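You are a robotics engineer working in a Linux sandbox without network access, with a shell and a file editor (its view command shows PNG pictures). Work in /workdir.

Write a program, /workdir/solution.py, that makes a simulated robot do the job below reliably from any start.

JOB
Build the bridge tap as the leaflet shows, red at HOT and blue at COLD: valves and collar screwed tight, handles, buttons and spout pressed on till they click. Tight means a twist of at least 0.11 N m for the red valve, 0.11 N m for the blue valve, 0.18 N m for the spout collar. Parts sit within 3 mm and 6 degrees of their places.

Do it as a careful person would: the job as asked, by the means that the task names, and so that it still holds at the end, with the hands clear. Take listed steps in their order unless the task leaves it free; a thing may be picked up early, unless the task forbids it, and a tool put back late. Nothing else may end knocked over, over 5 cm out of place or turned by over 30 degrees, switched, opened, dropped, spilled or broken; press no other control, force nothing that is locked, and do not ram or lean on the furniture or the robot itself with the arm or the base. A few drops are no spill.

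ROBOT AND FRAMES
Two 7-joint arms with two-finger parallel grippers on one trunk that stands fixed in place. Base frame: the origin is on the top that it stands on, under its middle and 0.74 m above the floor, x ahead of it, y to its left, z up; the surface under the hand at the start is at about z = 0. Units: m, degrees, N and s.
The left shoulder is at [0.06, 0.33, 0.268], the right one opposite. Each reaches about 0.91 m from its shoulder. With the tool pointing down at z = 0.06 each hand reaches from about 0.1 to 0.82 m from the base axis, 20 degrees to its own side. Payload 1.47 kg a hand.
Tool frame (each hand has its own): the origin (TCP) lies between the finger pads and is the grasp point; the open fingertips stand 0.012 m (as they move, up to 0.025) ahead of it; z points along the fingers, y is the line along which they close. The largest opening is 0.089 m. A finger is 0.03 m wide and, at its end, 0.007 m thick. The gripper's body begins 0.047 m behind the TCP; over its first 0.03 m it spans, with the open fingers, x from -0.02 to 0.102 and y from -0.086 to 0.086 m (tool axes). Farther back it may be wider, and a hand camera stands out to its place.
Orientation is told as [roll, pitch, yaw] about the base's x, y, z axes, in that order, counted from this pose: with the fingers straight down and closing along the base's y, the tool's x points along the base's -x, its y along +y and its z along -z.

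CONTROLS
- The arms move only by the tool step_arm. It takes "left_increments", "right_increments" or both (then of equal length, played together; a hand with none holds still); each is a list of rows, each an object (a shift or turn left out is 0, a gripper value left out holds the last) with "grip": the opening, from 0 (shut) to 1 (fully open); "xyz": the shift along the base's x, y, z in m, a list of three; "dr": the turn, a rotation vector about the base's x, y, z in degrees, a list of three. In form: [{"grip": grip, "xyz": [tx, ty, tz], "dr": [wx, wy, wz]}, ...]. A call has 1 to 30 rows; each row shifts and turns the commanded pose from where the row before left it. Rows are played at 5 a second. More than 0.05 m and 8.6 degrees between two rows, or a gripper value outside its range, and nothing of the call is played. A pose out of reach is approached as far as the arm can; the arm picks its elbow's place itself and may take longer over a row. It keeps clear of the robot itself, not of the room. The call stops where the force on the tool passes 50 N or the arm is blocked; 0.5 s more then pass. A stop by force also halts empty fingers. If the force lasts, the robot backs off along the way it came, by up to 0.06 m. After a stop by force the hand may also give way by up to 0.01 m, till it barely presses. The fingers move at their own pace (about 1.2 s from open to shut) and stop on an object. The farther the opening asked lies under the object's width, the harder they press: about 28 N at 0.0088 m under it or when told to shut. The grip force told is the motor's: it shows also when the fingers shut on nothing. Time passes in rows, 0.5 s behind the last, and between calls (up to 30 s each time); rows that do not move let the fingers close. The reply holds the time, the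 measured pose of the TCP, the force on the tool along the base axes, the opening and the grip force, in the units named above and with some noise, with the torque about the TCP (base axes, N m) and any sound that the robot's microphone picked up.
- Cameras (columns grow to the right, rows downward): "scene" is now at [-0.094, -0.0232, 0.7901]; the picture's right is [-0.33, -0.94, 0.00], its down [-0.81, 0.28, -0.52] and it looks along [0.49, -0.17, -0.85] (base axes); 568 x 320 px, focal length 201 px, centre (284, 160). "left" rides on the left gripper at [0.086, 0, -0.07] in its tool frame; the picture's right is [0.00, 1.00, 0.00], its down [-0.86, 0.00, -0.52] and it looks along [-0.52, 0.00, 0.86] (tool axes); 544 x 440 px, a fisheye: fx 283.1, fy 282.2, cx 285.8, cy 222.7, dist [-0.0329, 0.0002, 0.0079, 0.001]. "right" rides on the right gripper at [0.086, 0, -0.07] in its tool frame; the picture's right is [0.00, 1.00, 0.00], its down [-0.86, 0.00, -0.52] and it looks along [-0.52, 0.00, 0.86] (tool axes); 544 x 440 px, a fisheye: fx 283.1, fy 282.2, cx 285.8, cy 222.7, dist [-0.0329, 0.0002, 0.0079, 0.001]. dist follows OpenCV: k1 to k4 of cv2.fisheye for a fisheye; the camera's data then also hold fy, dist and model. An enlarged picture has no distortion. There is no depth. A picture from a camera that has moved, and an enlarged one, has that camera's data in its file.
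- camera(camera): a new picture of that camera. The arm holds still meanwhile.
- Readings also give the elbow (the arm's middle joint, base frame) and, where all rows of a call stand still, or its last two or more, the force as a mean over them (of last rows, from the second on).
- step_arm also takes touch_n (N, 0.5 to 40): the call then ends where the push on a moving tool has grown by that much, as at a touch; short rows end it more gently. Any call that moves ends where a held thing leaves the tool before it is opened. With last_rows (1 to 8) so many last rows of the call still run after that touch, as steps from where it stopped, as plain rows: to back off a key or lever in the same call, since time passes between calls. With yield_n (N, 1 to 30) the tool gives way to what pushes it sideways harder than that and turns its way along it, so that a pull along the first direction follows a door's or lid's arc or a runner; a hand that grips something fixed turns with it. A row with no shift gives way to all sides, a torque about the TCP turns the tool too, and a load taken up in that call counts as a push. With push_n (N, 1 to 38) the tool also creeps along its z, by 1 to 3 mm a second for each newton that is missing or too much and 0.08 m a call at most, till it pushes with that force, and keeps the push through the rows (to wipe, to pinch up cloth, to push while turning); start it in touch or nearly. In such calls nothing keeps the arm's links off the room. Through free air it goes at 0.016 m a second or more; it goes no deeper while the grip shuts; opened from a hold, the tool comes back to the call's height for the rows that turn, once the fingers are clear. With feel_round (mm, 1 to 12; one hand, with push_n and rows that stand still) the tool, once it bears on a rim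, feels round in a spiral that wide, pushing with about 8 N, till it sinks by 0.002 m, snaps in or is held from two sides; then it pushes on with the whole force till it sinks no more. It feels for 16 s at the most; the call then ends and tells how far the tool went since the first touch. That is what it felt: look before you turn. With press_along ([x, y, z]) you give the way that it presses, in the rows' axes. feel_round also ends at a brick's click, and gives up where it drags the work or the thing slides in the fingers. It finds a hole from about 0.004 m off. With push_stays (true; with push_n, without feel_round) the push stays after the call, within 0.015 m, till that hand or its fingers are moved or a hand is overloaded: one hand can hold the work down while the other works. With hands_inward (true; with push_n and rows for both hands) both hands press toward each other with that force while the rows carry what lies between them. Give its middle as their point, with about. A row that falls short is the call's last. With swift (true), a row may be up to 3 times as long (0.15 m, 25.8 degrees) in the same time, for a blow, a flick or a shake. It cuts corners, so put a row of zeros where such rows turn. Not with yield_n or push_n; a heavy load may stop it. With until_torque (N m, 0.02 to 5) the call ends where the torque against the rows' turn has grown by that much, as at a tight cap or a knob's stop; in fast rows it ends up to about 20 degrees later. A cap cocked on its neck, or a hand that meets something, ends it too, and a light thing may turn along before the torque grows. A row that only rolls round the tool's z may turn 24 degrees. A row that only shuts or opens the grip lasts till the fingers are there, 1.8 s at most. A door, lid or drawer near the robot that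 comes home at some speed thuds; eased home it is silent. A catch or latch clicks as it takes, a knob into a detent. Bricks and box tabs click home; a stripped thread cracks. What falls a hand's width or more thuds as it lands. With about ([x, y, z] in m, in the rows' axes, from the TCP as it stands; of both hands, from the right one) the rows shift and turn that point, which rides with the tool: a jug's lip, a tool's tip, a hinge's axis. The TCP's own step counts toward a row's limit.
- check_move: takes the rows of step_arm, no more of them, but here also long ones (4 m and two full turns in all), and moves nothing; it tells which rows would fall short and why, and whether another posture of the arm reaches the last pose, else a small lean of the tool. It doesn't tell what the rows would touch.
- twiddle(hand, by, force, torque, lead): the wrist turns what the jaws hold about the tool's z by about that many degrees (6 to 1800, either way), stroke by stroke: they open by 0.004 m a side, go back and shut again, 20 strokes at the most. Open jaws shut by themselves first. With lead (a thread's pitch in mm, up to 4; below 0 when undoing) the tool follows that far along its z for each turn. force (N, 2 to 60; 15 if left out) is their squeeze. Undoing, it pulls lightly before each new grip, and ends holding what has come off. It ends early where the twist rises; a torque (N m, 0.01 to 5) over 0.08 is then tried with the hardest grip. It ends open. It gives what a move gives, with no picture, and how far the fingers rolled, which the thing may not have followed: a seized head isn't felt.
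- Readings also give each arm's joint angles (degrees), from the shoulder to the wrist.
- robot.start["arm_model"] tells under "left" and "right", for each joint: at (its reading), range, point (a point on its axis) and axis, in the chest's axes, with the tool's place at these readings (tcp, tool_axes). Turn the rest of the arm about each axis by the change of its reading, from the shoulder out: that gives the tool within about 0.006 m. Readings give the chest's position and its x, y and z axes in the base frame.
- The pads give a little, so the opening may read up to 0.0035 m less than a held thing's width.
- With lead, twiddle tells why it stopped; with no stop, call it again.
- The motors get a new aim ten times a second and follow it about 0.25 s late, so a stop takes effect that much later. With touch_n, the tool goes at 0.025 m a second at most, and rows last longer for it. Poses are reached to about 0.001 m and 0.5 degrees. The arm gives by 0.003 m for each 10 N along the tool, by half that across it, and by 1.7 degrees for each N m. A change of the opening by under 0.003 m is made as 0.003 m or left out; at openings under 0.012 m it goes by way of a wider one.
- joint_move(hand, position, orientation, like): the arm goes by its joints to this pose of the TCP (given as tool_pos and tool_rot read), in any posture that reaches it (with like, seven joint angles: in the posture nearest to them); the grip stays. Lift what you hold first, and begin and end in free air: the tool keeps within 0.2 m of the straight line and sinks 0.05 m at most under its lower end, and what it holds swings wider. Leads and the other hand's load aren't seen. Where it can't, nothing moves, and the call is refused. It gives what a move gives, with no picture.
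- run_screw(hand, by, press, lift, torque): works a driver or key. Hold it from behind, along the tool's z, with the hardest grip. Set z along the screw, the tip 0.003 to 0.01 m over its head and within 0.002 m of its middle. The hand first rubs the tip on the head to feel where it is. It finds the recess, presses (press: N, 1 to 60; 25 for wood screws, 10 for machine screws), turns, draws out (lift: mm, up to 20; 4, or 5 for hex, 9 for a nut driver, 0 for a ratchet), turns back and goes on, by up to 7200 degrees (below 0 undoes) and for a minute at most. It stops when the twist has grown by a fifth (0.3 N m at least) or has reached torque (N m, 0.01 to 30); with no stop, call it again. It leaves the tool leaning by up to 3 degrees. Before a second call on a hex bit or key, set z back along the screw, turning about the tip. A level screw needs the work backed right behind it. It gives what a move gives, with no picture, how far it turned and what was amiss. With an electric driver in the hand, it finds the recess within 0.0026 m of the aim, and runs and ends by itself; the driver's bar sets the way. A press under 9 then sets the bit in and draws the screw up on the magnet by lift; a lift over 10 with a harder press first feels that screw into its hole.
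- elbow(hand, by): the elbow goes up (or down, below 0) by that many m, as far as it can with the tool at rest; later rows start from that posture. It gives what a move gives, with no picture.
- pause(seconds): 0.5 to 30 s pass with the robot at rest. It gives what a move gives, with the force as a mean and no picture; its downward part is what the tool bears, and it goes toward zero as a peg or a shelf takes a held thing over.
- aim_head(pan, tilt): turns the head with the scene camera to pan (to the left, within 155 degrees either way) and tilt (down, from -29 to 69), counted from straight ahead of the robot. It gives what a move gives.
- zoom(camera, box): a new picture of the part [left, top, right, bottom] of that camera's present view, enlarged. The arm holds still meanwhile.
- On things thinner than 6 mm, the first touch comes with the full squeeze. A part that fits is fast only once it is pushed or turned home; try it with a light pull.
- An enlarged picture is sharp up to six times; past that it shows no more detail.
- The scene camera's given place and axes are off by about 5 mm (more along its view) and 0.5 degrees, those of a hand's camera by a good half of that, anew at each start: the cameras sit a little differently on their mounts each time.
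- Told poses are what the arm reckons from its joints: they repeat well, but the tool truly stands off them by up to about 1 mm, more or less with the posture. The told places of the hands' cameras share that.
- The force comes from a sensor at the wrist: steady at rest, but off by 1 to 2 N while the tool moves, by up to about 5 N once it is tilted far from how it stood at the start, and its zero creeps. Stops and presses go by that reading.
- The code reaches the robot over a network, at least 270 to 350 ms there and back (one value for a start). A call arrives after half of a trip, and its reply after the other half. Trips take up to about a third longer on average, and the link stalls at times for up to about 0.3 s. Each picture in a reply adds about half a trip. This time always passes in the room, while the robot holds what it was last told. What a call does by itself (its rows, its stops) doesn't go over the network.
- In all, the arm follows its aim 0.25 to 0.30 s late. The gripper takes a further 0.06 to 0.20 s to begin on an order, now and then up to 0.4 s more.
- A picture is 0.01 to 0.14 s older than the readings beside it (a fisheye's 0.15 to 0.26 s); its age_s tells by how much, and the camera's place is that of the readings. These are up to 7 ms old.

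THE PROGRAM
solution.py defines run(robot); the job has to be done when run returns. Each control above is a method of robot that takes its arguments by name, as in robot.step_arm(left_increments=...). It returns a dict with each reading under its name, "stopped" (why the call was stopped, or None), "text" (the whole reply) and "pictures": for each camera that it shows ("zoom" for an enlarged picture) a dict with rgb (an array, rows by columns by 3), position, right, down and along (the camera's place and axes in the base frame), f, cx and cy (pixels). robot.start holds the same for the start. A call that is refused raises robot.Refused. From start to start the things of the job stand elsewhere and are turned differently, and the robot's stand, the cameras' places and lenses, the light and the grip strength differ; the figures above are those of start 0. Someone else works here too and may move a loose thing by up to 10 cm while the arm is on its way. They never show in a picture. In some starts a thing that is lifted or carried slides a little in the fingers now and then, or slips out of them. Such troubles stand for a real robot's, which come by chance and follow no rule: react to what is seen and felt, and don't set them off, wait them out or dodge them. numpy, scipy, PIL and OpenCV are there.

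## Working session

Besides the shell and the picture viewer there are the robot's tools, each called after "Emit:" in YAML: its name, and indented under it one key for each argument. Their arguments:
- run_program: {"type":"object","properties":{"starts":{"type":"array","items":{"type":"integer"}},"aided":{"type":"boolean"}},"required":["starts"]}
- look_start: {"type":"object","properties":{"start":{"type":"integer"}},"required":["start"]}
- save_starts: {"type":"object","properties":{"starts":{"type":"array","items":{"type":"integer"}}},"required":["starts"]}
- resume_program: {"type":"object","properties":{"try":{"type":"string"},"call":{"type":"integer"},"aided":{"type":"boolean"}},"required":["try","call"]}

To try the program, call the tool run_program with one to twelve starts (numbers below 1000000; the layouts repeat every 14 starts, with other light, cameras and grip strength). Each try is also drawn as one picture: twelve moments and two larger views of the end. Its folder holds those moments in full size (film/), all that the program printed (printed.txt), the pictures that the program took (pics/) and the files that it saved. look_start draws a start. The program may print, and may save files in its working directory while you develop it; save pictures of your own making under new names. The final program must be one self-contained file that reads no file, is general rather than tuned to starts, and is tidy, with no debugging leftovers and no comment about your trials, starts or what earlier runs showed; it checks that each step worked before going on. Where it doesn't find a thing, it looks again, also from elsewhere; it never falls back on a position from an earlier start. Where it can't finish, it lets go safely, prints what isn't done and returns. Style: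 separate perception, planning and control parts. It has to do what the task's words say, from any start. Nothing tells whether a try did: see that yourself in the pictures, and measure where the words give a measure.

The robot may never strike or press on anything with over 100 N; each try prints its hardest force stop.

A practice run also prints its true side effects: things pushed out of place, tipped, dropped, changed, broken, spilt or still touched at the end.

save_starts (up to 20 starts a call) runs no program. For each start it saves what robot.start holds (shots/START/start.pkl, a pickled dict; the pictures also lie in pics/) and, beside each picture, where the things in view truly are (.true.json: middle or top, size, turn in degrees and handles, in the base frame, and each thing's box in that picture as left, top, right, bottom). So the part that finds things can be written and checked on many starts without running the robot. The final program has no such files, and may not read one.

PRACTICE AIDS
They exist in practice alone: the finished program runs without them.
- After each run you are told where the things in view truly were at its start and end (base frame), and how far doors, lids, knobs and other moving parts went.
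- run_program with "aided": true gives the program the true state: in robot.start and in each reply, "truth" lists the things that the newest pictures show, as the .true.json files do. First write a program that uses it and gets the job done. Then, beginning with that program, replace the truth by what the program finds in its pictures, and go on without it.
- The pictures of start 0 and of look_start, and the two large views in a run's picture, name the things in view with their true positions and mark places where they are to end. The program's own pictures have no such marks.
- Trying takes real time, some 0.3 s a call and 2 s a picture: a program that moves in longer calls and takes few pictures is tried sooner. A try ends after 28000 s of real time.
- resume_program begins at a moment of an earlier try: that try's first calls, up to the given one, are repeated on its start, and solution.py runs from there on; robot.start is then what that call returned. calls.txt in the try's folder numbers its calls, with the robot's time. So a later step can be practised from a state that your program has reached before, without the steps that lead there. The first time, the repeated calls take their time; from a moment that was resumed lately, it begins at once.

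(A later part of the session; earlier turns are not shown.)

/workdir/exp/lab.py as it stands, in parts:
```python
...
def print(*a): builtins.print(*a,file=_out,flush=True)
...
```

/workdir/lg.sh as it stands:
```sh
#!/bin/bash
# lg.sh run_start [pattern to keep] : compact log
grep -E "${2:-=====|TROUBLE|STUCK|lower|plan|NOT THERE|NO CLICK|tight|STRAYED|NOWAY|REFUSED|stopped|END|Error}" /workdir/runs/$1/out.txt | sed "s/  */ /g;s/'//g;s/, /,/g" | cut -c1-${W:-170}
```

```bash
cd /workdir; export OMP_NUM_THREADS=1 OPENBLAS_NUM_THREADS=1; for s in 1 2 4 5; do echo start $s; W=150 ./lg.sh 024_start$s "align" | awk '{print}' | head -40; done | cut -c1-110
```

```text
start 1
 172.3 align 22 [0.1 -0.5] -> [230.3 39.1] yaw 0.00 rise 0.0 share 0.42
 174.1 align 23 [-0.0 0.0] -> [230.3 39.1] yaw -0.01 rise 0.0 share 0.43
 187.6 align 24 [-0.4 -0.4] -> [229.9 38.7] yaw 0.00 rise 0.1 share 0.68
 198.3 align 25 [0.4 0.7] -> [230.3 39.4] yaw 0.01 rise -0.1 share 0.63
 280.0 align 26 [-1.1 0.1] -> [229.3 39.5] yaw 0.01 rise -0.0 share 0.54
 384.2 align 34 [0.0 0.0] -> [229.3 -140.5] yaw 0.01 rise 0.0 share 0.35
 430.1 align 37 [0.6 -0.0] -> [229.9 -140.6] yaw -0.02 rise -0.0 share 0.62
 467.5 align 38 [-0.1 -0.0] -> [229.8 -140.6] yaw -0.03 rise -0.0 share 0.65
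 512.2 align 42 [0.4 -0.5] -> [230.1 -141.1] yaw -0.03 rise 0.0 share 0.44
 514.3 align 43 [-0.2 -0.1] -> [229.9 -141.2] yaw -0.03 rise 0.0 share 0.54
 529.4 align 44 [-1.9 0.0] -> [228.0 -141.2] yaw -0.03 rise 0.1 share 0.61
 538.5 align 45 [2.5 0.4] -> [230.5 -140.8] yaw -0.05 rise -0.0 share 0.57
 621.2 align 46 [-1.1 0.6] -> [229.4 -140.2] yaw -0.07 rise -0.0 share 0.49
 658.5 align 50 [0.5 -0.7] -> [230.1 39.1] yaw -0.06 rise -0.0 share 0.76
 660.4 align 51 [0.2 0.1] -> [230.3 39.3] yaw -0.06 rise -0.0 share 0.71
 671.8 align 52 [-0.1 -0.0] -> [230.2 39.2] yaw -0.06 rise -0.0 share 0.73
 709.0 align 54 [0.0 0.3] -> [230.0 -140.5] yaw -0.08 rise -0.0 share 0.66
 743.3 align 58 [0.1 -0.1] -> [230.3 39.5] yaw -0.09 rise -0.0 share 0.56
 745.5 align 59 [0.4 -1.1] -> [230.8 38.3] yaw -0.12 rise -0.0 share 0.60
 775.4 align 60 [-0.3 0.9] -> [230.4 39.2] yaw -0.13 rise -0.0 share 0.61
 902.9 align 73 [-0.3 -0.0] -> [229.7 -140.8] yaw -0.13 rise 0.0 share 0.69
1158.0 align 95 [0.7 0.1] -> [230.4 -140.6] yaw -0.13 rise -0.0 share 0.50
1381.5 align 114 [-1.6 2.4] -> [228.8 -138.2] yaw -0.12 rise -0.0 share 0.68
1624.5 align 133 [-0.7 -1.7] -> [228.1 -139.9] yaw -0.13 rise -0.0 share 0.60
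1764.5 align 143 [1.8 -0.7] -> [229.9 -140.6] yaw -0.12 rise -0.0 share 0.61
start 2
 156.5 align 22 [0.0 0.0] -> [227.4 -161.5] yaw -0.01 rise 0.0 share 0.28
 198.2 align 25 [1.0 2.0] -> [228.4 -159.5] yaw -0.01 rise -0.0 share 0.51
 238.5 align 29 [0.0 0.0] -> [228.4 -159.5] yaw -0.01 rise 0.0 share 0.27
 268.1 align 32 [-0.2 0.3] -> [228.2 -159.1] yaw 0.01 rise -0.0 share 0.59
 306.6 align 33 [-0.2 -1.0] -> [228.0 -160.2] yaw 0.02 rise -0.0 share 0.63
 343.6 align 36 [0.4 -0.9] -> [228.4 -161.1] yaw 0.03 rise -0.0 share 0.70
 401.5 align 41 [0.0 0.0] -> [228.4 -161.1] yaw 0.03 rise 0.0 share 0.31
 445.6 align 44 [-0.5 1.6] -> [227.9 -159.4] yaw 0.04 rise -0.0 share 0.53
 484.4 align 45 [1.3 -0.1] -> [229.2 -159.6] yaw 0.05 rise -0.0 share 0.47
 521.2 align 49 [1.0 0.0] -> [230.3 -159.6] yaw 0.04 rise -0.0 share 0.63
 523.1 align 50 [-0.1 -0.2] -> [230.2 -159.7] yaw 0.03 rise -0.0 share 0.64
 532.2 align 51 [-0.2 0.1] -> [229.9 -159.6] yaw 0.03 rise -0.0 share 0.58
 546.0 align 52 [-0.4 -1.8] -> [229.5 -161.4] yaw 0.04 rise -0.0 share 0.61
 635.8 align 53 [-1.1 2.2] -> [228.4 -159.2] yaw 0.06 rise -0.0 share 0.72
 714.2 align 59 [1.7 -0.6] -> [230.2 -339.8] yaw 0.07 rise 0.0 share 0.59
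 759.9 align 63 [0.0 0.0] -> [230.2 -339.8] yaw 0.07 rise -0.0 share 0.32
 797.1 align 66 [0.6 0.3] -> [230.9 -339.5] yaw 0.08 rise -0.0 share 0.53
 838.6 align 70 [0.0 0.0] -> [230.9 -339.5] yaw 0.08 rise 0.0 share 0.38
start 4
 125.8 align 20 [-1.6 -1.3] -> [230.2 38.7] yaw -0.07 rise -0.0 share 0.66
 181.8 align 24 [0.0 0.0] -> [230.2 38.7] yaw -0.07 rise 0.0 share 0.34
 212.5 align 27 [1.3 2.0] -> [231.5 40.6] yaw -0.05 rise -0.0 share 0.69
 250.7 align 31 [0.0 0.0] -> [231.5 40.6] yaw -0.05 rise -0.0 share 0.37
 281.7 align 34 [-0.9 0.2] -> [230.6 40.9] yaw -0.03 rise -0.0 share 0.73
 321.4 align 35 [1.1 -0.8] -> [231.7 40.1] yaw -0.03 rise -0.0 share 0.61
 377.0 align 39 [0.0 0.0] -> [231.7 40.1] yaw -0.03 rise 0.0 share 0.38
 407.3 align 42 [-1.6 -1.6] -> [230.1 38.5] yaw -0.03 rise -0.0 share 0.63
 505.1 align 50 [-0.7 1.3] -> [229.4 39.8] yaw -0.03 rise 0.0 share 0.48
 506.9 align 51 [0.2 0.1] -> [229.6 40.0] yaw -0.04 rise 0.0 share 0.53
 516.1 align 52 [0.0 0.0] -> [229.6 40.0] yaw -0.04 rise -0.1 share 0.30
 526.5 align 53 [1.5 1.0] -> [231.1 41.0] yaw -0.02 rise 0.0 share 0.54
 612.9 align 54 [0.3 -1.4] -> [231.4 39.5] yaw -0.02 rise -0.0 share 0.55
 650.3 align 58 [-0.6 2.2] -> [230.8 -138.3] yaw -0.02 rise -0.0 share 1.00
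 651.9 align 59 [-0.6 -1.4] -> [230.1 -139.7] yaw -0.02 rise -0.0 share 1.00
 672.2 align 60 [-0.8 -1.1] -> [229.3 -140.8] yaw -0.02 rise -0.1 share 0.85
 692.6 align 61 [0.3 0.7] -> [229.6 -140.2] yaw -0.02 rise -0.0 share 0.84
 713.0 align 62 [0.7 0.9] -> [230.3 -139.3] yaw -0.03 rise -0.0 share 0.41
 733.2 align 63 [-0.3 -0.8] -> [230.0 -140.0] yaw -0.03 rise -0.0 share 0.83
 753.7 align 64 [-0.5 -1.2] -> [229.5 -141.2] yaw -0.03 rise -0.0 share 0.51
 806.7 align 67 [0.5 1.1] -> [229.9 -140.1] yaw -0.02 rise 0.0 share 0.63
 858.4 align 71 [0.0 0.0] -> [229.9 -140.1] yaw -0.02 rise 0.0 share 0.38
 902.3 align 74 [1.1 -0.4] -> [231.1 -140.5] yaw -0.02 rise -0.0 share 0.74
 940.4 align 78 [0.8 1.4] -> [231.9 -139.1] yaw -0.02 rise -0.1 share 0.64
 942.3 align 79 [-1.7 -0.3] -> [230.2 -139.4] yaw -0.02 rise -0.1 share 0.60
 963.1 align 80 [0.3 0.0] -> [230.5 -139.4] yaw -0.02 rise -0.1 share 0.51
 983.8 align 81 [0.2 0.2] -> [230.7 -139.2] yaw -0.02 rise -0.1 share 0.49
1003.9 align 82 [-0.1 -0.1] -> [230.6 -139.3] yaw -0.02 rise -0.1 share 0.50
1005.8 align 83 [0.0 0.0] -> [230.6 -139.3] yaw -0.02 rise -0.0 share 0.36
1038.7 align 86 [-0.6 -0.9] -> [230.0 -140.2] yaw -0.01 rise 0.0 share 0.65
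1089.6 align 90 [0.0 0.0] -> [230.0 -140.2] yaw -0.01 rise 0.0 share 0.38
start 5
 100.2 align 18 [0.9 -0.1] -> [229.8 -60.6] yaw -0.04 rise -0.0 share 0.65
 102.0 align 19 [0.1 -0.1] -> [229.9 -60.8] yaw -0.01 rise -0.0 share 0.66
 110.9 align 20 [-0.1 0.1] -> [229.8 -60.6] yaw 0.01 rise 0.0 share 0.61
 116.7 align 21 [-0.0 0.6] -> [229.8 -60.0] yaw 0.00 rise -0.0 share 0.56
 201.8 align 22 [-0.7 -1.1] -> [229.1 -61.1] yaw 0.03 rise -0.0 share 0.59
 238.7 align 26 [-3.5 -5.4] -> [225.7 -246.6] yaw 0.03 rise 0.0 share 0.68
 240.6 align 27 [0.9 1.1] -> [226.6 -245.5] yaw 0.03 rise 0.0 share 0.47
 260.5 align 28 [0.5 1.8] -> [227.1 -243.7] yaw 0.03 rise 0.0 share 0.52
 280.5 align 29 [-1.2 -2.5] -> [225.8 -246.2] yaw 0.03 rise 0.0 share 0.53
 300.3 align 30 [0.3 0.8] -> [226.2 -245.4] yaw 0.03 rise 0.0 share 0.52
 320.4 align 31 [-0.6 -1.3] -> [225.6 -246.6] yaw 0.03 rise 0.0 share 0.51
 338.9 align 32 [1.5 2.8] -> [227.0 -243.9] yaw 0.03 rise 0.0 share 0.50
 340.6 align 33 [-1.4 -2.3] -> [225.6 -246.2] yaw 0.03 rise 0.0 share 0.53
 426.4 align 36 [3.1 5.9] -> [228.8 -240.3] yaw 0.03 rise -0.0 share 0.58
 484.7 align 40 [1.1 -0.3] -> [229.9 -240.7] yaw 0.03 rise 0.0 share 0.52
 486.6 align 41 [-0.1 -0.1] -> [229.8 -240.8] yaw 0.04 rise 0.0 share 0.49
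 507.4 align 42 [0.0 -0.1] -> [229.8 -240.8] yaw 0.04 rise 0.0 share 0.53
 527.9 align 43 [0.2 -0.1] -> [230.0 -240.9] yaw 0.04 rise 0.0 share 0.52
 548.5 align 44 [-0.0 0.3] -> [230.0 -240.6] yaw 0.05 rise 0.0 share 0.52
 569.0 align 45 [0.0 -0.1] -> [230.0 -240.7] yaw 0.05 rise 0.0 share 0.52
 589.5 align 46 [-0.1 -0.0] -> [230.0 -240.7] yaw 0.05 rise 0.0 share 0.55
 656.6 align 49 [-1.4 0.8] -> [228.6 -240.0] yaw 0.05 rise -0.0 share 0.67
 709.9 align 50 [1.2 -0.3] -> [229.8 -240.3] yaw 0.05 rise -0.0 share 0.59
 761.2 align 53 [0.7 0.1] -> [230.5 -240.2] yaw 0.06 rise -0.0 share 0.70
 857.7 align 61 [-4.4 -5.4] -> [226.2 -245.5] yaw 0.06 rise 0.0 share 0.50
 859.8 align 62 [0.0 0.0] -> [226.2 -245.5] yaw 0.06 rise 0.0 share 0.18
 895.8 align 65 [3.1 6.2] -> [229.2 -239.3] yaw 0.06 rise 0.0 share 0.54
 938.6 align 69 [-2.5 -5.3] -> [226.8 -244.6] yaw 0.06 rise 0.0 share 0.54
 940.6 align 70 [-2.4 -4.5] -> [224.4 -249.1] yaw 0.06 rise 0.0 share 0.67
 942.5 align 71 [1.0 2.0] -> [225.4 -247.1] yaw 0.06 rise 0.0 share 0.49
 962.5 align 72 [-0.2 -0.5] -> [225.1 -247.6] yaw 0.06 rise 0.0 share 0.69
 982.5 align 73 [1.2 1.9] -> [226.3 -245.8] yaw 0.06 rise 0.0 share 0.53
 984.4 align 74 [-0.8 -1.2] -> [225.5 -246.9] yaw 0.06 rise 0.0 share 0.50
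1004.3 align 75 [0.4 0.8] -> [225.9 -246.1] yaw 0.06 rise 0.0 share 0.48
1022.9 align 76 [0.4 0.8] -> [226.3 -245.3] yaw 0.06 rise 0.0 share 0.52
1042.9 align 77 [-0.2 -0.9] -> [226.1 -246.2] yaw 0.06 rise 0.0 share 0.51
```

```bash
cd /workdir; export OMP_NUM_THREADS=1 OPENBLAS_NUM_THREADS=1; python3 rp.py 024_start1 22 34 024_start2 22 024_start4 24 58 024_start5 26; python3 -c "
import cv2; im=cv2.imread('m.png'); print(im.shape)"
```

```text
(1088, 1632, 3)
```

View /workdir/m.png

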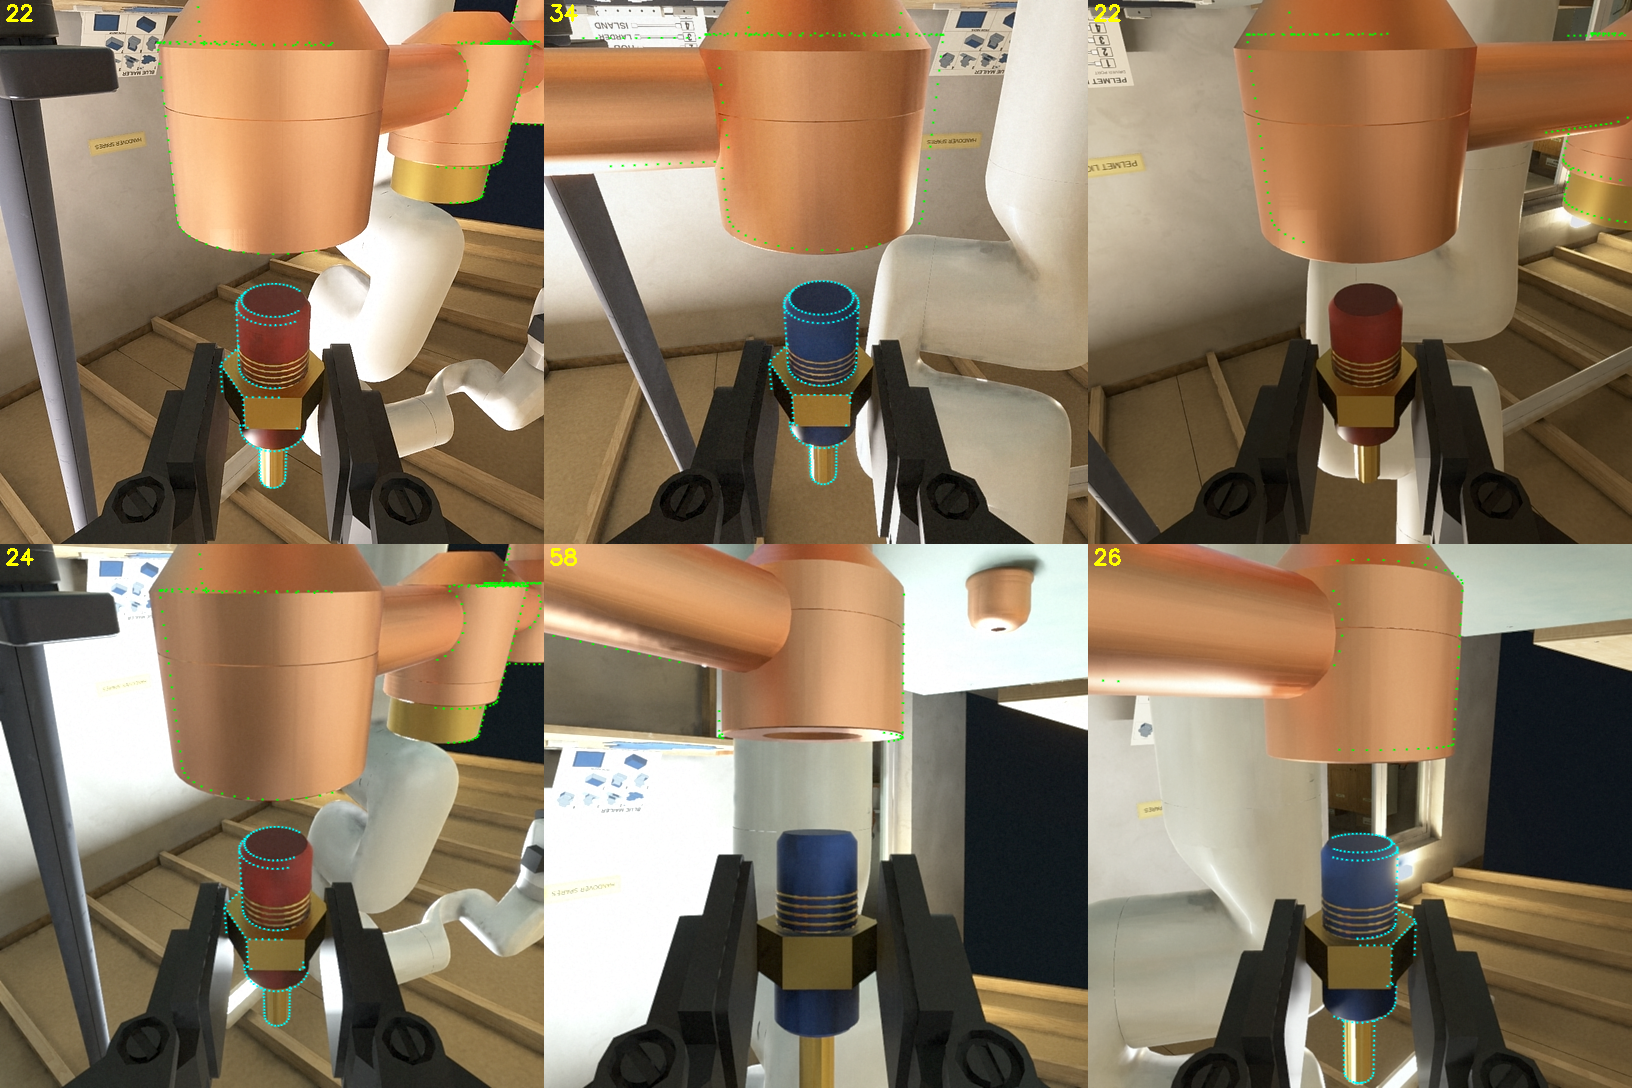

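```bash
cd /workdir; awk '$2>650 && $2<672' runs/024_start4/moves.txt | sed "s/  */ /g;s/'//g;s/, /,/g" | cut -c1-330; echo; awk '$2>942 && $2<961' runs/024_start4/moves.txt | sed "s/  */ /g;s/'//g;s/, /,/g" | cut -c1-330 | tail -4; echo;  awk '$2>486 && $2<506' runs/024_start5/moves.txt | sed "s/  */ /g;s/'//g;s/, /,/g" | cut -c1-330 | tail -4; ./lg.sh 024_start4 "held (5[6-9]|6|7[6-9]|8)"
```

```text
352 650.3 step l (3,{xyz: [0.0,0.0,-0.004],dr: [0.0,0.0,0.0]}) {touch_n: 7} | [0.2449,-0.1243,0.1653] [-0.9,-59.9,-128.9] lag [-0.2 -0.4 0.2][0.1 0.2 -0.2] F [1.0,0.8,0.2] M [0.02,-0.01,-0.03] 0.0276 27.3 [ 45. 10. 2. 130. 74. 63. 46.] 
354 651.9 step l (1,{xyz: [-0.0005,0.0021,-0.0095],dr: [0.0,0.0,-0.1827]}) | [0.2442,-0.1219,0.1551] [-1.0,-59.9,-128.8] lag [-0.4 -0.1 -0.5][0.1 0.2 0.0] F [1.0,0.8,0.2] M [0.02,-0.01,-0.02] 0.0276 27.0 [ 45. 11. 2. 131. 74. 63. 44.] 
356 653.6 step l (1,{xyz: [-0.0006,-0.0014,-0.0],dr: [-0.0,-0.0,0.0134]}) | [0.2439,-0.1232,0.1554] [-0.9,-59.9,-128.9] lag [-0.1 -0.0 -0.2][0.1 0.2 -0.0] F [1.0,0.8,0.2] M [0.01,0.0,-0.02] 0.0276 28.0 [ 45. 11. 2. 130. 74. 63. 45.] 
357 655.9 step l (8,{xyz: [0.0,0.0,-0.0028],dr: [0.0,0.0,0.0]}) {touch_n: 3} | [0.2442,-0.1236,0.1408] [-0.8,-60.0,-129.0] lag [0.2 -0.4 7.7][-0.0 0.2 -0.0] F [1.0,0.8,1.3] M [0.0,-0.01,-0.04] 0.0276 28.2 [ 45. 13. 2. 130. 76. 62. 42.] stopped in row 8 (left hand): the force on the tool changed by as much as was asked; the comma
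358 657.4 step l (3,{xyz: [0.0,0.0,-0.0018],dr: [0.0,0.0,0.0]}) | [0.2442,-0.1235,0.1407] [-0.6,-60.1,-129.1] lag [0.2 -0.3 1.7][-0.2 0.2 0.0] F [-0.1,2.5,5.7] M [-0.05,0.02,-0.01] 0.0276 28.0 [ 45. 13. 2. 130. 76. 62. 42.] 
359 658.9 step l (3,{xyz: [-0.0002,0.0003,-0.0006],dr: [0.0,0.0,0.0]}) | [0.2442,-0.1236,0.1407] [-0.6,-60.1,-129.1] lag [0.5 -0.7 2.3][-0.2 0.2 0.0] F [-0.2,2.3,5.6] M [-0.04,-0.01,-0.01] 0.0276 28.1 [ 45. 13. 2. 130. 76. 62. 42.] 
360 660.3 step l (3,{xyz: [-0.0002,0.0003,-0.0006],dr: [0.0,0.0,0.0]}) | [0.2441,-0.1235,0.1406] [-0.2,-60.2,-129.4] lag [0.6 -0.9 2.9][-0.4 0.1 0.1] F [0.9,0.1,6.4] M [-0.13,-0.01,0.01] 0.0276 28.1 [ 44. 13. 2. 130. 76. 62. 42.] 
361 661.9 step l (3,{xyz: [-0.0,-0.0001,-0.0003],dr: [0.0,0.0,0.0]}) | [0.2441,-0.1235,0.1406] [-0.2,-60.2,-129.4] lag [0.6 -0.8 3.2][-0.4 0.1 0.1] F [0.9,0.3,6.5] M [-0.13,-0.03,0.03] 0.0276 28.1 [ 45. 13. 2. 130. 76. 62. 42.] 
362 663.4 step l (3,{xyz: [-0.0,-0.0001,-0.0003],dr: [0.0,0.0,0.0]}) | [0.2441,-0.1235,0.1406] [-0.2,-60.2,-129.5] lag [0.6 -0.7 3.5][-0.4 0.1 -0.0] F [0.9,0.1,6.4] M [-0.13,-0.03,0.01] 0.0276 28.0 [ 45. 13. 2. 130. 76. 62. 42.] 
363 664.8 step l (3,{xyz: [-0.0,-0.0001,-0.0003],dr: [0.0,0.0,0.0]}) | [0.2441,-0.1235,0.1406] [-0.2,-60.2,-129.4] lag [0.7 -0.6 3.8][-0.4 0.1 0.1] F [0.1,3.6,9.7] M [-0.09,-0.02,0.01] 0.0276 28.4 [ 44. 13. 2. 130. 76. 62. 42.] 
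364 666.4 step l (3,{xyz: [-0.0002,0.0006,0.001],dr: [0.0,0.0,0.0]}) | [0.2441,-0.1235,0.1406] [-0.1,-60.2,-129.5] lag [0.8 -1.1 2.8][-0.4 0.1 0.1] F [1.0,0.0,6.7] M [-0.11,-0.03,0.01] 0.0276 27.7 [ 44. 13. 2. 130. 76. 62. 42.] 
365 667.9 step l (3,{xyz: [0.0,-0.0002,-0.0002],dr: [0.0,0.0,0.0]}) | [0.2441,-0.1235,0.1406] [-0.1,-60.2,-129.5] lag [0.8 -1.0 3.0][-0.4 0.1 0.1] F [1.0,0.0,6.6] M [-0.12,-0.05,0.02] 0.0276 28.1 [ 44. 13. 2. 130. 76. 62. 42.] 
366 669.3 step l (3,{xyz: [0.0,-0.0002,-0.0002],dr: [0.0,0.0,0.0]}) | [0.2441,-0.1235,0.1406] [-0.1,-60.2,-129.5] lag [0.8 -0.8 3.2][-0.4 0.1 0.1] F [1.0,0.0,6.6] M [-0.12,-0.04,0.01] 0.0276 27.9 [ 44. 13. 2. 130. 76. 62. 42.] 
367 670.8 step l (3,{xyz: [0.0008,-0.0008,0.0032],dr: [0.0,0.0,0.0]}) | [0.2442,-0.1236,0.1408] [-0.8,-60.0,-129.0] lag [0.1 -0.1 0.2][-0.0 0.2 -0.0] F [0.9,0.3,1.7] M [-0.02,-0.05,0.0] 0.0276 27.6 [ 45. 13. 2. 130. 76. 62. 42.] 

537 955.5 step l (3,{xyz: [-0.0002,0.0001,-0.0001],dr: [0.0,0.0,0.0]}) | [0.2519,-0.1362,0.1406] [0.0,-60.3,-170.7] lag [0.9 -0.1 2.7][-0.4 0.3 -0.1] F [0.0,1.2,6.7] M [-0.16,0.04,0.09] 0.0276 27.7 [42. 37. 6. 92. 43. 92. 42.] 
538 957.0 step l (3,{xyz: [-0.0002,0.0001,-0.0001],dr: [0.0,0.0,0.0]}) | [0.2519,-0.1362,0.1406] [0.0,-60.3,-170.7] lag [1.1 -0.2 2.8][-0.4 0.3 -0.1] F [0.9,1.4,8.7] M [-0.14,0.04,0.06] 0.0276 28.2 [42. 37. 6. 92. 43. 92. 42.] 
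539 958.5 step l (3,{xyz: [-0.0,0.0001,0.0007],dr: [0.0,0.0,0.0]}) | [0.2518,-0.1362,0.1406] [0.0,-60.2,-170.7] lag [1.0 -0.3 2.1][-0.3 0.2 -0.1] F [1.1,0.8,6.6] M [-0.15,0.0,0.08] 0.0276 28.2 [42. 37. 6. 92. 43. 92. 42.] 
540 960.0 step l (3,{xyz: [0.0,-0.0,-0.0002],dr: [0.0,0.0,0.0]}) | [0.2518,-0.1362,0.1406] [0.0,-60.2,-170.7] lag [1.0 -0.3 2.3][-0.3 0.2 -0.1] F [1.1,1.0,6.5] M [-0.17,0.0,0.1] 0.0276 27.9 [42. 37. 6. 92. 43. 92. 42.] 

312 501.4 step l (3,{xyz: [-0.0001,0.0,0.0002],dr: [0.0,0.0,0.0]}) | [0.222,-0.2197,0.1404] [0.7,61.7,111.2] lag [0.6 -0.6 4.6][-0.6 -0.3 0.1] F [0.1,0.2,7.1] M [0.01,-0.19,-0.01] 0.0276 28.1 [ 76. 26. 2. 142. 9. -50. -3.] 
313 502.8 step l (3,{xyz: [-0.0001,-0.0,0.0001],dr: [0.0,0.0,0.0]}) | [0.222,-0.2198,0.1404] [0.7,61.5,111.1] lag [0.6 -0.7 4.4][-0.4 -0.2 0.0] F [0.6,1.2,6.4] M [0.04,-0.19,0.0] 0.0276 28.3 [ 76. 26. 2. 142. 9. -50. -3.] 
314 504.3 step l (3,{xyz: [0.0,0.0002,-0.0002],dr: [0.0,0.0,0.0]}) | [0.222,-0.2198,0.1404] [0.7,61.7,111.2] lag [0.6 -0.8 4.6][-0.6 -0.3 0.1] F [0.1,0.3,7.1] M [0.02,-0.19,0.02] 0.0276 27.9 [ 76. 26. 2. 142. 9. -50. -3.] 
315 505.8 step l (3,{xyz: [0.0006,-0.0008,0.0046],dr: [0.0,0.0,0.0]}) | [0.2221,-0.22,0.1406] [1.0,61.1,111.4] lag [0.1 -0.2 0.2][-0.1 0.1 0.1] F [0.5,-0.5,1.1] M [0.05,-0.06,-0.01] 0.0276 27.8 [ 75. 25. 2. 142. 9. -49. -3.] 
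 639.7 held 57 [-1.0 0.0 0.2][0.3 -0.1 0.4] 0.73
 650.3 held 58 [0.0 0.0 0.0][0.0 0.0 0.0] 0.00
 651.9 held 59 [0.0 0.0 0.0][0.0 0.0 0.0] 0.00
 672.2 held 60 [0.0 0.0 0.0][0.0 0.0 0.0] 0.00
 692.6 held 61 [0.0 0.0 0.0][0.0 0.0 0.0] 0.00
 713.0 held 62 [0.0 0.0 0.0][0.0 0.0 0.0] 0.00
 733.2 held 63 [0.0 0.0 0.0][0.0 0.0 0.0] 0.00
 753.7 held 64 [0.0 0.0 0.0][0.0 0.0 0.0] 0.00
 779.1 held 65 [0.0 0.0 0.0][0.0 0.0 0.0] 0.00
 788.1 held 66 [0.2 -0.1 -0.3][0.2 0.6 -0.1] 0.74
 930.8 held 77 [-0.2 0.1 0.1][-0.8 0.5 -0.1] 0.74
 940.4 held 78 [-0.3 0.0 0.4][-0.1 -0.6 -0.1] 0.65
 942.3 held 79 [-0.1 -0.0 0.0][0.1 0.1 0.1] 0.68
 963.1 held 80 [-0.1 0.0 0.1][-0.1 0.0 -0.1] 0.66
 983.8 held 81 [-0.2 -0.0 0.3][0.2 -0.1 0.1] 0.65
1003.9 held 82 [-0.0 0.0 -0.1][-0.0 0.5 -0.0] 0.66
1005.8 held 83 [-0.1 0.0 0.1][0.0 0.2 0.1] 0.67
1011.5 held 84 [0.1 -0.1 -0.1][-0.1 -0.7 -0.2] 0.68
1019.8 held 85 [0.4 0.0 -0.4][-0.2 0.5 -0.0] 0.79
1077.6 held 89 [-0.2 -0.1 0.3][-0.2 0.1 -0.2] 0.77
```

```bash
cd /workdir; cat src/e_arm.py src/f_plan.py
```

```text
# ======================================================================
# PLANNING
# ======================================================================

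MOST_LEAN_BACK = 68
# Postures with the arm in an upright plane and the tool pointing down, high over the table.
POISED = np.array([(0, -38, 0, 122, 0, 94, 0), (0, -15, 0, 105, 0, 88, 0)], float)


def screws(points, axes, degrees):
    """The motions (n x 7 x 4 x 4) that turn by these angles about the joints' axes."""
    R = Rotation.from_rotvec((axes * np.radians(degrees)[..., None]).reshape(-1, 3)).as_matrix()
    T = np.tile(np.eye(4), degrees.shape + (1, 1))
    T[..., :3, :3] = R.reshape(degrees.shape + (3, 3))
    T[..., :3, 3] = points - (T[..., :3, :3] @ points[..., None])[..., 0]
    return T


class Arm:
    """The kinematics of one arm. A posture is a row of seven joint angles in degrees."""

    def __init__(self, model, chest):
        self.points = apply(chest, model["point"])
        self.axes = unit(np.array(model["axis"]) @ chest[:3, :3].T)
        self.home = chest @ pose(model["tcp"], axes_from(model["tool_axes"][2], model["tool_axes"][0]))
        back = self.frames(-np.array([model["at"]]))[0]
        self.points = np.array([apply(T, p) for T, p in zip(back, self.points)])
        self.axes = np.array([T[:3, :3] @ a for T, a in zip(back, self.axes)])
        self.home = back[7] @ self.home
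        self.low, self.high = np.array(model["range"]).T
        self.low[1] = max(self.low[1], -MOST_LEAN_BACK)
        self.shoulder = self.points[0]
        self.sense, self.roll = np.sign(self.axes[0, 2]), np.sign(self.axes[6] @ self.home[:3, 2])
        mirror = (1, -np.sign(self.shoulder[1]), 1)
        links = [(link, beads(np.multiply(a, mirror), np.multiply(b, mirror), r)) for link, a, b, r in LINK_COVER]
        self.link = np.concatenate([np.full(len(spheres), link) for link, spheres in links])
        self.cover = np.vstack([spheres for _, spheres in links]) + np.r_[self.shoulder, 0]

    def frames(self, Q):
        """For each posture, the motion of each link away from the all-zero posture."""
        steps = screws(self.points, self.axes, np.asarray(Q, float))
        F = [np.tile(np.eye(4), (len(Q), 1, 1))]
        for k in range(7):
            F.append(F[-1] @ steps[:, k])
        return np.stack(F, 1)

    def tool(self, Q):
        return self.frames(Q)[:, 7] @ self.home

    def slack(self, Q):
        """How far the joint nearest to one of its limits is from it."""
        return np.minimum(Q - self.low, self.high - Q).min(-1)

    def strain(self, Q):
        """A measure of how awkward postures are: near a limit or a dead point, or far from elbow-up."""
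        ease = np.linalg.svd(self.jacobian(Q)[1], compute_uv=False)[:, -1]
        return (np.maximum(1 - self.slack(Q) / 30, 0) ** 2 * 2 + np.maximum(1 - ease / 0.08, 0) ** 2 * 4
                + (Q[:, 2] / 80) ** 2 + (Q[:, 4] / 240) ** 2)

    def spheres(self, posture, gap):
        """The cover of the whole arm and its gripper."""
        F, hand = self.frames([posture]), hand_cover(gap)
        hand = hand[(hand[:, 3] > 0.009) | (np.arange(len(hand)) % 4 == 0)]
        return np.vstack([place_cover(F, self.cover, self.link)[0],
                          np.c_[apply(F[0, 7] @ self.home, hand[:, :3]), hand[:, 3]]])

    def jacobian(self, Q):
        F = self.frames(Q)
        T = F[:, 7] @ self.home
        axes = (F[:, :7, :3, :3] @ self.axes[..., None])[..., 0]
        points = (F[:, :7, :3, :3] @ self.points[..., None])[..., 0] + F[:, :7, :3, 3]
        return T, np.concatenate([np.cross(axes, T[:, None, :3, 3] - points), 0.3 * axes], 2).transpose(0, 2, 1)

    def solve(self, goals, Q, rounds=30, ease=0.0):
        """Postures near Q that put the tool at the goals, and which of them do.

        With ease, the spare freedom is used to draw the joints away from their limits.
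        """
        Q = np.array(Q, float)
        goals = np.broadcast_to(goals, (len(Q), 4, 4))
        for step in range(rounds + 1):
            T, J = self.jacobian(Q)
            turn = Rotation.from_matrix(goals[:, :3, :3] @ T[:, :3, :3].transpose(0, 2, 1)).as_rotvec()
            error = np.c_[goals[:, :3, 3] - T[:, :3, 3], 0.3 * turn]
            size = np.linalg.norm(error, axis=1)
            if step == rounds or (not ease and size.max(initial=0) < 1e-4):
                return Q, size < 5e-4
            push = np.clip(self.low + 25 - Q, 0, 30) - np.clip(Q - self.high + 25, 0, 30)
            push = np.radians(push) * (ease if step < rounds - 6 else 0)
            damping = (1e-5 + 0.05 * size ** 2)[:, None, None] * np.eye(6)
            rest = error[..., None] - J @ push[..., None]
            Jt = J.transpose(0, 2, 1)
            move = np.degrees(push + (Jt @ np.linalg.solve(J @ Jt + damping, rest))[..., 0])
            Q += move / np.maximum(1, np.abs(move).max(1, keepdims=True) / 25)
            if ease:
                Q[:, ::2] = wrap(Q[:, ::2])
                Q[:, 1::2] = np.clip(Q[:, 1::2], self.low[1::2], self.high[1::2])

    def poised(self, bearings):
        """The poised postures, turned to each of these compass angles: 2 x n x 7."""
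        return POISED[:, None] + np.outer(wrap(self.sense * np.asarray(bearings)), np.eye(7)[0])

    def bearing(self, posture):
        """The compass angle of the wrist from the shoulder."""
        return heading(apply(self.frames([posture])[0, 5], self.points[5]) - self.shoulder)

    def seeds(self, goal):
        """Elbow-up postures that face the goal, to start the search from."""
        towards = heading(goal[:3, 3] - 0.2 * goal[:3, 2] - self.shoulder)
        near = apart(goal[:3, 3], self.shoulder) < 0.42
        wrists = ((0, 60), (90, 60), (-90, 60), (170, -50), (-170, -50), (0, -30))
        Q = np.array([[self.sense * (towards + swing), -35 if near else 10, -self.sense * swing,
                       150 if near else 110, roll, bend, 0]
                      for swing in (0, -50, 50) for roll, bend in wrists], float)
        T = self.tool(Q)
        twist = np.arctan2(T[:, :3, 1] @ goal[:3, 0], T[:, :3, 0] @ goal[:3, 0])
        Q[:, 6] = np.degrees(twist) * self.roll
        Q[:, ::2] = wrap(Q[:, ::2])
        return Q


# Capsules that cover the right arm in its all-zero posture: link, both ends and radius,
# in mm from the shoulder. The left arm is its mirror image.
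LINK_COVER = (
    (0, (0, 0, -250), (0, 0, -110), 52), (0, (0, 0, -275), (0, 0, -275), 66), (0, (-60, 0, -235), (-85, 0, -235), 30),
    (1, (0, 0, -100), (0, 0, -20), 51), (1, (0, -14, 0), (0, 30, 0), 53),
    (2, (0, 72, -5), (0, 72, 110), 51), (2, (0, 60, 110), (0, 0, 110), 50), (2, (0, 0, 110), (0, 0, 180), 47),
    (3, (0, 0, 180), (10, 10, 245), 46), (3, (10, 10, 245), (52, 25, 293), 47), (3, (52, 25, 293), (52, -40, 293), 49),
    (4, (52, -66, 293), (-22, -66, 372), 49), (4, (-22, -60, 372), (-22, -5, 378), 47),
    (4, (-25, 0, 378), (-25, 0, 480), 42),
    (5, (-25, -3, 480), (-25, -52, 565), 39), (5, (-25, -52, 565), (-25, -54, 640), 39),
    (6, (-25, -15, 635), (-25, 15, 635), 42), (6, (-25, 0, 640), (-101, 0, 632), 43),
    (6, (-60, 0, 662), (-60, 0, 662), 43), (6, (-101, 0, 635), (-101, 0, 745), 41))


def beads(start, end, radius, spacing=0.7):
    """Spheres (x, y, z, radius in m) along a capsule that is given in mm."""
    count = 1 + int(np.ceil(np.linalg.norm(np.subtract(end, start)) / (radius * spacing)))
    return np.c_[np.linspace(start, end, count), np.full(count, radius)] * MM


def cover_of(shape, place):
    """Spheres around a shape that stands at this pose."""
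    spheres = []
    for T, half, corner in shape.blocks:
        radius, length = np.hypot(*half[:2]) + corner, max(half[2] - corner / 2, 0)
        ends = apply(place @ T, [UP * length, -UP * length]) / MM
        spheres.append(beads(*ends, 1.12 * radius / MM, spacing=1.5))
    return np.vstack(spheres)


def hand_cover(gap):
    """Spheres that cover the gripper at an opening, in the tool frame."""
    half, tip = gap / 2 / MM, fingertip(gap) / MM
    swing = np.arcsin((half - 9) / 55) + 0.4
    capsules = [((89, 0, -79), (89, 0, -79), 23), ((75, 0, -90), (40, 0, -115), 10),
                ((-46, 0, -82), (-46, 0, -98), 22), ((0, -14, -112), (0, 14, -112), 38),
                ((0, -42, -146), (0, 42, -146), 15), ((0, -18, -82), (0, 18, -82), 33),
                ((0, -26, -62), (0, 26, -62), 23)]
    for side in (-1, 1):
        knee = (0, side * (35 + 44 * np.sin(swing)), -91 + 44 * np.cos(swing))
        capsules += [((x, side * (half + 3.5), tip - 3.8), (x, side * (half + 3.5), tip - 30), 4.0)
                     for x in (-12.5, -4, 4, 12.5)]
        capsules += [((0, side * (half + 6), tip - 19), (0, side * (half + 10), tip - 44), 9.5),
                     ((0, side * (half + 12), tip - 48), knee, 14), (knee, (0, side * 35, -91), 13)]
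    return np.vstack([beads(*capsule, spacing=1.4) for capsule in capsules])


def carried(spheres, poses):
    """The spheres (n x m x 4) at each of n poses."""
    moved = np.tile(spheres, (len(poses), 1, 1))
    moved[..., :3] = apply(poses, spheres[:, :3])
    return moved


def place_cover(frames, cover, link):
    """The spheres of a cover (n x m x 4) for n sets of link motions."""
    spheres = np.tile(cover, (len(frames), 1, 1))
    for k in np.unique(link):
        spheres[:, link == k] = carried(cover[link == k], frames[:, k])
    return spheres


def between(a, b):
    """For each set of spheres in a, the least distance to the spheres b (one set, or one for each)."""
    p, q = a[..., :3], np.swapaxes(b[..., :3], -1, -2)
    squares = (p ** 2).sum(-1)[..., None] + (q ** 2).sum(-2)[..., None, :] - 2 * p @ q
    return (np.sqrt(np.abs(squares)) - a[..., 3:] - b[..., None, :, 3]).min((-1, -2))


# Roughly how far the arm's end moves for each degree of each joint.
JOINT_SWEEP = np.radians([0.55, 0.55, 0.45, 0.5, 0.25, 0.28, 0.1])


class Space:
    """The free space of one arm while the other stands still. Clearances are net of safety margins.

    Elbow and hand stay above floor, for as long as it is not known what stands on the table.
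    """

    def __init__(self, arm, other, blocks, gap, load=None, floor=-1.0):
        self.arm, self.obstacles, self.other, self.floor = arm, Obstacles(blocks + MAST.blocks), other, floor
        self.gap, self.hand = gap, hand_cover(gap) if load is None else np.vstack([hand_cover(gap), load])
        self.hand_margin = np.where(self.hand[:, 2] > -0.035, 0.001, 0.004)
        self.link = np.r_[arm.link, np.full(len(self.hand), 7)]
        self.cover = np.vstack([arm.cover, np.c_[apply(arm.home, self.hand[:, :3]), self.hand[:, 3]]])
        self.margin = np.r_[np.full(len(arm.link), 0.01), self.hand_margin]
        self.bulky = (self.cover[:, 3] > 0.009) | (np.arange(len(self.link)) % 4 == 0)

    def hand_clearance(self, tools):
        """The clearance of the gripper alone at these tool poses."""
        fixed, rooms = np.vstack([self.other, self.arm.cover[self.arm.link == 0]]), []
        for batch in np.array_split(tools, 1 + len(tools) // 200):
            spheres = carried(self.hand, batch)
            rooms.append(np.minimum((self.obstacles.clearance(spheres) - self.hand_margin).min(1),
                                    between(spheres[:, self.bulky[len(self.arm.link):]], fixed) - 0.005))
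        return np.concatenate(rooms)

    def within_reach(self, tools):
        return np.linalg.norm(tools[..., :3, 3] - 0.25 * tools[..., :3, 2] - self.arm.shoulder, axis=-1) < 0.76

    def clearance(self, Q):
        spheres = place_cover(self.arm.frames(Q), self.cover, self.link)
        moving = self.link >= 2
        least = (self.obstacles.clearance(spheres[:, moving]) - self.margin[moving]).min(1)
        least = np.minimum(least, between(spheres[:, moving & self.bulky], self.other) - 0.008)
        least = np.minimum(least, (spheres[..., 2] - spheres[..., 3])[:, self.link >= 3].min(1) - self.floor)
        for outer, inner in ((7, (0, 1, 2, 3, 4)), (6, (0, 1, 2)), (5, (0, 1)), (4, (0,))):
            a, b = spheres[:, (self.link == outer) & self.bulky], spheres[:, np.isin(self.link, inner)]
            least = np.minimum(least, between(a, b) - 0.005)
        return least

    def passable(self, a, b):
        """Whether the joints can go straight from one posture to another, and keep as clear as they are there."""
        way = np.linspace(a, b, 2 + int(np.abs(b - a) @ JOINT_SWEEP / 0.02))
        need = min(0.015, self.clearance(way[[0, -1]]).min() - 0.002)
        return all((self.clearance(way[k::3]) >= need).all() for k in range(min(3, len(way))))

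    def stepping_stones(self, start, goal):
        """Postures that are likely to help on a way: both ends lifted, and poised ones between them."""
        ends, stones = np.array([start, goal]), []
        for height in (0.15, 0.25, 0.35, 0.45):
            lifted = np.array([raised(T, max(0.0, height - T[2, 3])) for T in self.arm.tool(ends)])
            postures, reached = self.arm.solve(lifted, ends)
            stones += list(postures[reached])
        hubs = self.arm.poised(np.linspace(self.arm.bearing(start), self.arm.bearing(goal), 5))
        hubs[..., 6] = np.linspace(start[6], goal[6], 5)
        return np.vstack([*stones, *hubs, np.linspace(start, goal, 5)[1:-1]])

    def route(self, start, goal, rng):
        """Postures from start to goal between which the joints can go straight, or None.

        The way is the shortest through a net of postures, which is widened at random till it holds one.
        """
        nodes, new, tested = np.array([start, goal]), self.stepping_stones(start, goal), {}
        need = np.clip(self.clearance(nodes).min(), 0, 0.015)
        for spread in (0.05, 0.08, 0.12, 0.05, 0.12, 0.2, 0.2):
            nodes = np.vstack([nodes, new[(self.arm.slack(new) > 3) & (self.clearance(new) >= need)]])
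            way = self.shortest(nodes, tested)
            if way is not None:
                return way
            parents = np.r_[(0, 1) * 8, rng.integers(len(nodes), size=20)]
            new = nodes[parents] + rng.normal(0, spread, (len(parents), 7)) / JOINT_SWEEP
        return None

    def shortest(self, nodes, tested):
        """The shortest way from the first node to the second, low links counting for more.

        tested keeps, for pairs of nodes, whether the link between them is passable.
        """
        low = 30 * np.maximum(0.16 - self.arm.tool(nodes)[:, 2, 3], 0)
        lengths = 0.1 + cdist(nodes * JOINT_SWEEP, nodes * JOINT_SWEEP, "cityblock") * (1 + np.maximum.outer(low, low))
        for _ in range(150):
            for a, b in (link for link, free in tested.items() if not free):
                lengths[a, b] = lengths[b, a] = np.inf
            onward, way = dijkstra(lengths, indices=1, return_predecessors=True)[1], [0]
            if onward[0] < 0:
                break
            while way[-1] != 1:
                way.append(onward[way[-1]])
            for link in zip(way, way[1:]):
                if link not in tested:
                    tested[link] = self.passable(*nodes[list(link)])
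                if not tested[link]:
                    break
            else:
                return nodes[way]
        return None

    def postures(self, chains, now, steady=False):
        """For chains of tool poses (n x m x 4 x 4), the best posture to begin each with, and its cost.

        With steady, the last joint is to be near the middle of its range.
        """
        chains = np.asarray(chains)
        costs, best = np.full(len(chains), np.inf), np.zeros((len(chains), 7))
        live = np.flatnonzero(self.within_reach(chains).all(1)) if len(chains) else []
        if len(live):
            live = live[self.hand_clearance(chains[live].reshape(-1, 4, 4)).reshape(len(live), -1).min(1) > 0]
        if len(live) == 0:
            return best, costs
        seeds = [np.vstack([now, self.arm.seeds(chains[i, 0])]) for i in live]
        owner = np.repeat(live, len(seeds[0]))
        Q, good = self.arm.solve(chains[owner, 0], np.vstack(seeds), rounds=24, ease=0.3)
        track, owner = Q[good, None], owner[good]
        for k in range(1, chains.shape[1]):
            Q, good = self.arm.solve(chains[owner, k], track[:, -1], rounds=8)
            good &= np.abs(Q - track[:, -1])[:, :6].max(1) < 35
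            track, owner = np.concatenate([track, Q[:, None]], 1)[good], owner[good]
        good = self.arm.slack(track).min(1) > 6
        track, owner = track[good], owner[good]
        cost = self.arm.strain(track.reshape(-1, 7)).reshape(track.shape[:2]).mean(1)
        cost += np.abs(track[:, 0] - now) @ JOINT_SWEEP * 0.25 + steady * np.abs(track[:, 0, 6]) / 60
        while (cost < costs[owner] - 0.1).any():
            order = np.argsort(cost)
            order = order[cost[order] < costs[owner[order]] - 0.1]
            next_ = order[np.unique(owner[order], return_index=True)[1]]
            room = self.clearance(track[next_].reshape(-1, 7)).reshape(len(next_), -1)
            total = cost[next_] + np.where(room > 0, 20 * np.maximum(0.015 - room, 0), np.inf).mean(1)
            better = total < costs[owner[next_]]
            best[owner[next_[better]]], costs[owner[next_[better]]] = track[next_[better], 0], total[better]
            for i in next_:
                cost[(owner == owner[i]) & (np.abs(track[:, 0] - track[i, 0]).max(1) < 8)] = np.inf
        return best, costs
```

```bash
cd /workdir; awk '$1>=356 && $1<=376' runs/024_start1/moves.txt | sed "s/  */ /g;s/'//g;s/, /,/g;s/lag.*0\.[0-9]* \[/ [/" | cut -c1-200; sed -n '364,372p' runs/024_start1/calls.txt | cut -c1-400; grep -n "joint_move" runs/024_start5/calls.txt | sed -n '1,400p' | grep -i refus | cut -c1-400; ls runs/024_start1
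```

```text
357 674.7 step l (1,{grip: 0.1802}) | [0.24,0.0435,0.1943] [0.2,-0.1,-160.3]  [ 50. -24. 7. 146. 4. 58. 74.] 
358 679.2 join l [ 67. -16. 2. 136. 37. 53. -88.] | [0.1321,-0.0978,0.2498] [0.1,31.3,45.1]  [ 67. -16. 2. 136. 37. 53. -88.] 
359 680.4 join l [ 68. -12. 2. 141. 42. 46. -94.] | [0.1323,-0.0976,0.2009] [0.2,31.3,45.2]  [ 68. -12. 2. 140. 42. 46. -94.] 
360 681.5 step l (1,{}) | [0.1324,-0.0978,0.2013] [0.1,31.3,45.2]  [ 67. -12. 2. 140. 42. 46. -94.] 
362 690.0 join l [ 72. -5. 2. 135. 31. 45. -69.] | [0.1288,-0.115,0.1735] [8.6,21.6,60.8]  [ 66. -5. 7. 135. 32. 45. -70.] 
363 691.5 join l [ 76. 3. 1. 130. 21. 44. -44.] | [0.1227,-0.1333,0.1438] [10.6,11.2,74.2]  [ 68. 3. 9. 130. 20. 44. -44.] 
365 693.3 join l [ 72. 7. 7. 127. 15. 44. -32.] | [0.1193,-0.143,0.1287] [9.6,6.9,80.6]  [ 69. 7. 10. 127. 15. 44. -32.] 
366 694.9 join l [ 81. 15. 2. 122. 5. 43. -7.] | [0.1106,-0.164,0.0959] [3.9,1.2,93.7]  [ 80. 15. 2. 122. 5. 42. -7.] 
370 697.9 step l (5,{}) | [0.1102,-0.1638,0.0961] [3.9,1.3,93.6]  [ 80. 15. 2. 122. 5. 42. -7.] 
371 700.2 step l (10,{xyz: [0.0001,0.0001,0.005],dr: [-0.0212,-0.0099,0.0042]}) {touch_n: 15} | [0.1111,-0.1635,0.1265] [3.9,1.3,93.6]  [ 80. 12. 3. 121. 5. 47. -7.] 
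372 702.1 step r (5,{}) | [0.2611,-0.6785,0.3981] [0.0,1.8,120.0]  [-61. -15. 1. 105. 0. 88. -0.] 
373 704.8 join l [ 80. 6. -3. 119. -4. 59. 52.] | [0.1778,-0.1244,0.1736] [-4.5,0.6,153.8]  [ 80. 6. -3. 119. -4. 59. 53.] 
374 706.2 join l [ 71. 5. -1. 104. 0. 71. 47.] | [0.2301,-0.1404,0.271] [0.1,-0.1,156.7]  [ 74. 4. -5. 104. 0. 71. 46.] 
375 707.3 step l (1,{}) | [0.23,-0.1404,0.2713] [0.0,-0.1,156.8]  [ 74. 5. -5. 104. 0. 71. 47.] 
376 709.0 step l (1,{grip: 0.5631}) | [0.2299,-0.1404,0.2712] [0.0,-0.1,156.8]  [ 74. 5. -5. 104. 0. 71. 47.] 
364 693.3 s joint_move
365 694.9 s joint_move
366 697.9 s step_arm
367 700.2 s step_arm
368 702.1 s step_arm
369 704.8 s joint_move
370 706.2 s joint_move
371 707.3 s step_arm
372 709.0 s step_arm
calls.txt
film
film.png
log.pkl
moves.txt
out.txt
pics
printed.txt
solution.py
```

```bash
cd /workdir; export OMP_NUM_THREADS=1 OPENBLAS_NUM_THREADS=1; W=200 ./lg.sh 024_start1 "view|again|NOT THERE|plan" | awk '$1>775 && $1<1080'
```

```text
 781.6 view 61 0.6s cross handle 1.61 | missing 
 781.6 plan [226.2 371.5 11.0] right direct cost 2.0 gap 57.5 lean 15/15 0.8s
 805.9 view 62 0.5s cross handle 1.60 | missing 
 805.9 NOT THERE
 816.3 view 63 0.6s cross handle 1.59 | missing 
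 816.3 plan [172.6 421.9 11.0] left direct cost 2.2 gap 57.5 lean 30/30 0.5s
 834.1 view 64 0.7s | missing 
 834.1 NOT THERE
 844.9 view 65 0.4s | missing [cross handle]
 853.5 view (66,67,68,69) 2.0s valve block 1.82,cross handle 0.40,red button 0.44 | missing 
 864.5 view 70 0.5s cross handle 1.60 | missing 
 864.5 plan [175.5 422.7 11.0] left direct cost 2.3 gap 57.5 lean 30/30 0.5s
 875.0 view 71 0.9s cross handle 0.44 | missing 
 875.0 again [0.1 -1.3 0.0][0.0 0.0 0.0]
 919.1 view 74 1.1s spout collar 1.80,red button 1.86,cross handle 0.37,blue button 1.76 | missing 
 924.4 view 75 1.4s spout collar 1.83,cross handle(fallen) 1.62 | missing 
 924.4 plan [349.5 -227.6 11.0] left RELAY cost 0.7 gap 57.5 lean 0/180 0.5s
 934.4 view 76 1.0s spout collar 1.82,cross handle(fallen) 1.66 | missing 
 934.4 again [1.0 0.4 -0.0][-0.0 -0.0 0.1]
 964.5 view 79 1.1s spout collar 1.79,cross handle 1.56 | missing 
 964.5 plan [414.4 -144.8 11.0] right direct cost 0.9 gap 57.5 lean 0/0 0.7s
 986.8 view 80 1.0s cross handle(fallen) 1.67 | missing 
 986.8 NOT THERE
 996.1 view 81 0.8s spout collar 1.82,cross handle(fallen) 1.62 | missing 
 996.1 plan [413.9 -143.9 11.0] right RELAY cost 0.6 gap 57.5 lean 0/180 0.9s
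1004.3 view 82 0.8s cross handle(fallen) 1.69 | missing 
1004.3 again [0.1 0.2 -0.0][-0.0 -0.0 0.1]
1038.5 view 85 1.2s cross handle(fallen) 1.63 | missing 
1038.5 plan [375.5 -23.9 11.0] right RELAY cost 0.6 gap 57.5 lean 0/180 1.1s
1047.6 view 86 1.7s cross handle(fallen) 1.68,red button 1.69 | missing 
1047.6 again [-0.7 0.4 0.0][0.0 0.0 -0.1]
1078.2 view 89 1.4s spout collar 1.68,cross handle(fallen) 1.63,red button 1.86 | missing 
1078.2 plan [335.5 -84.9 11.0] left RELAY cost 0.8 gap 57.5 lean 0/180 0.7s
```

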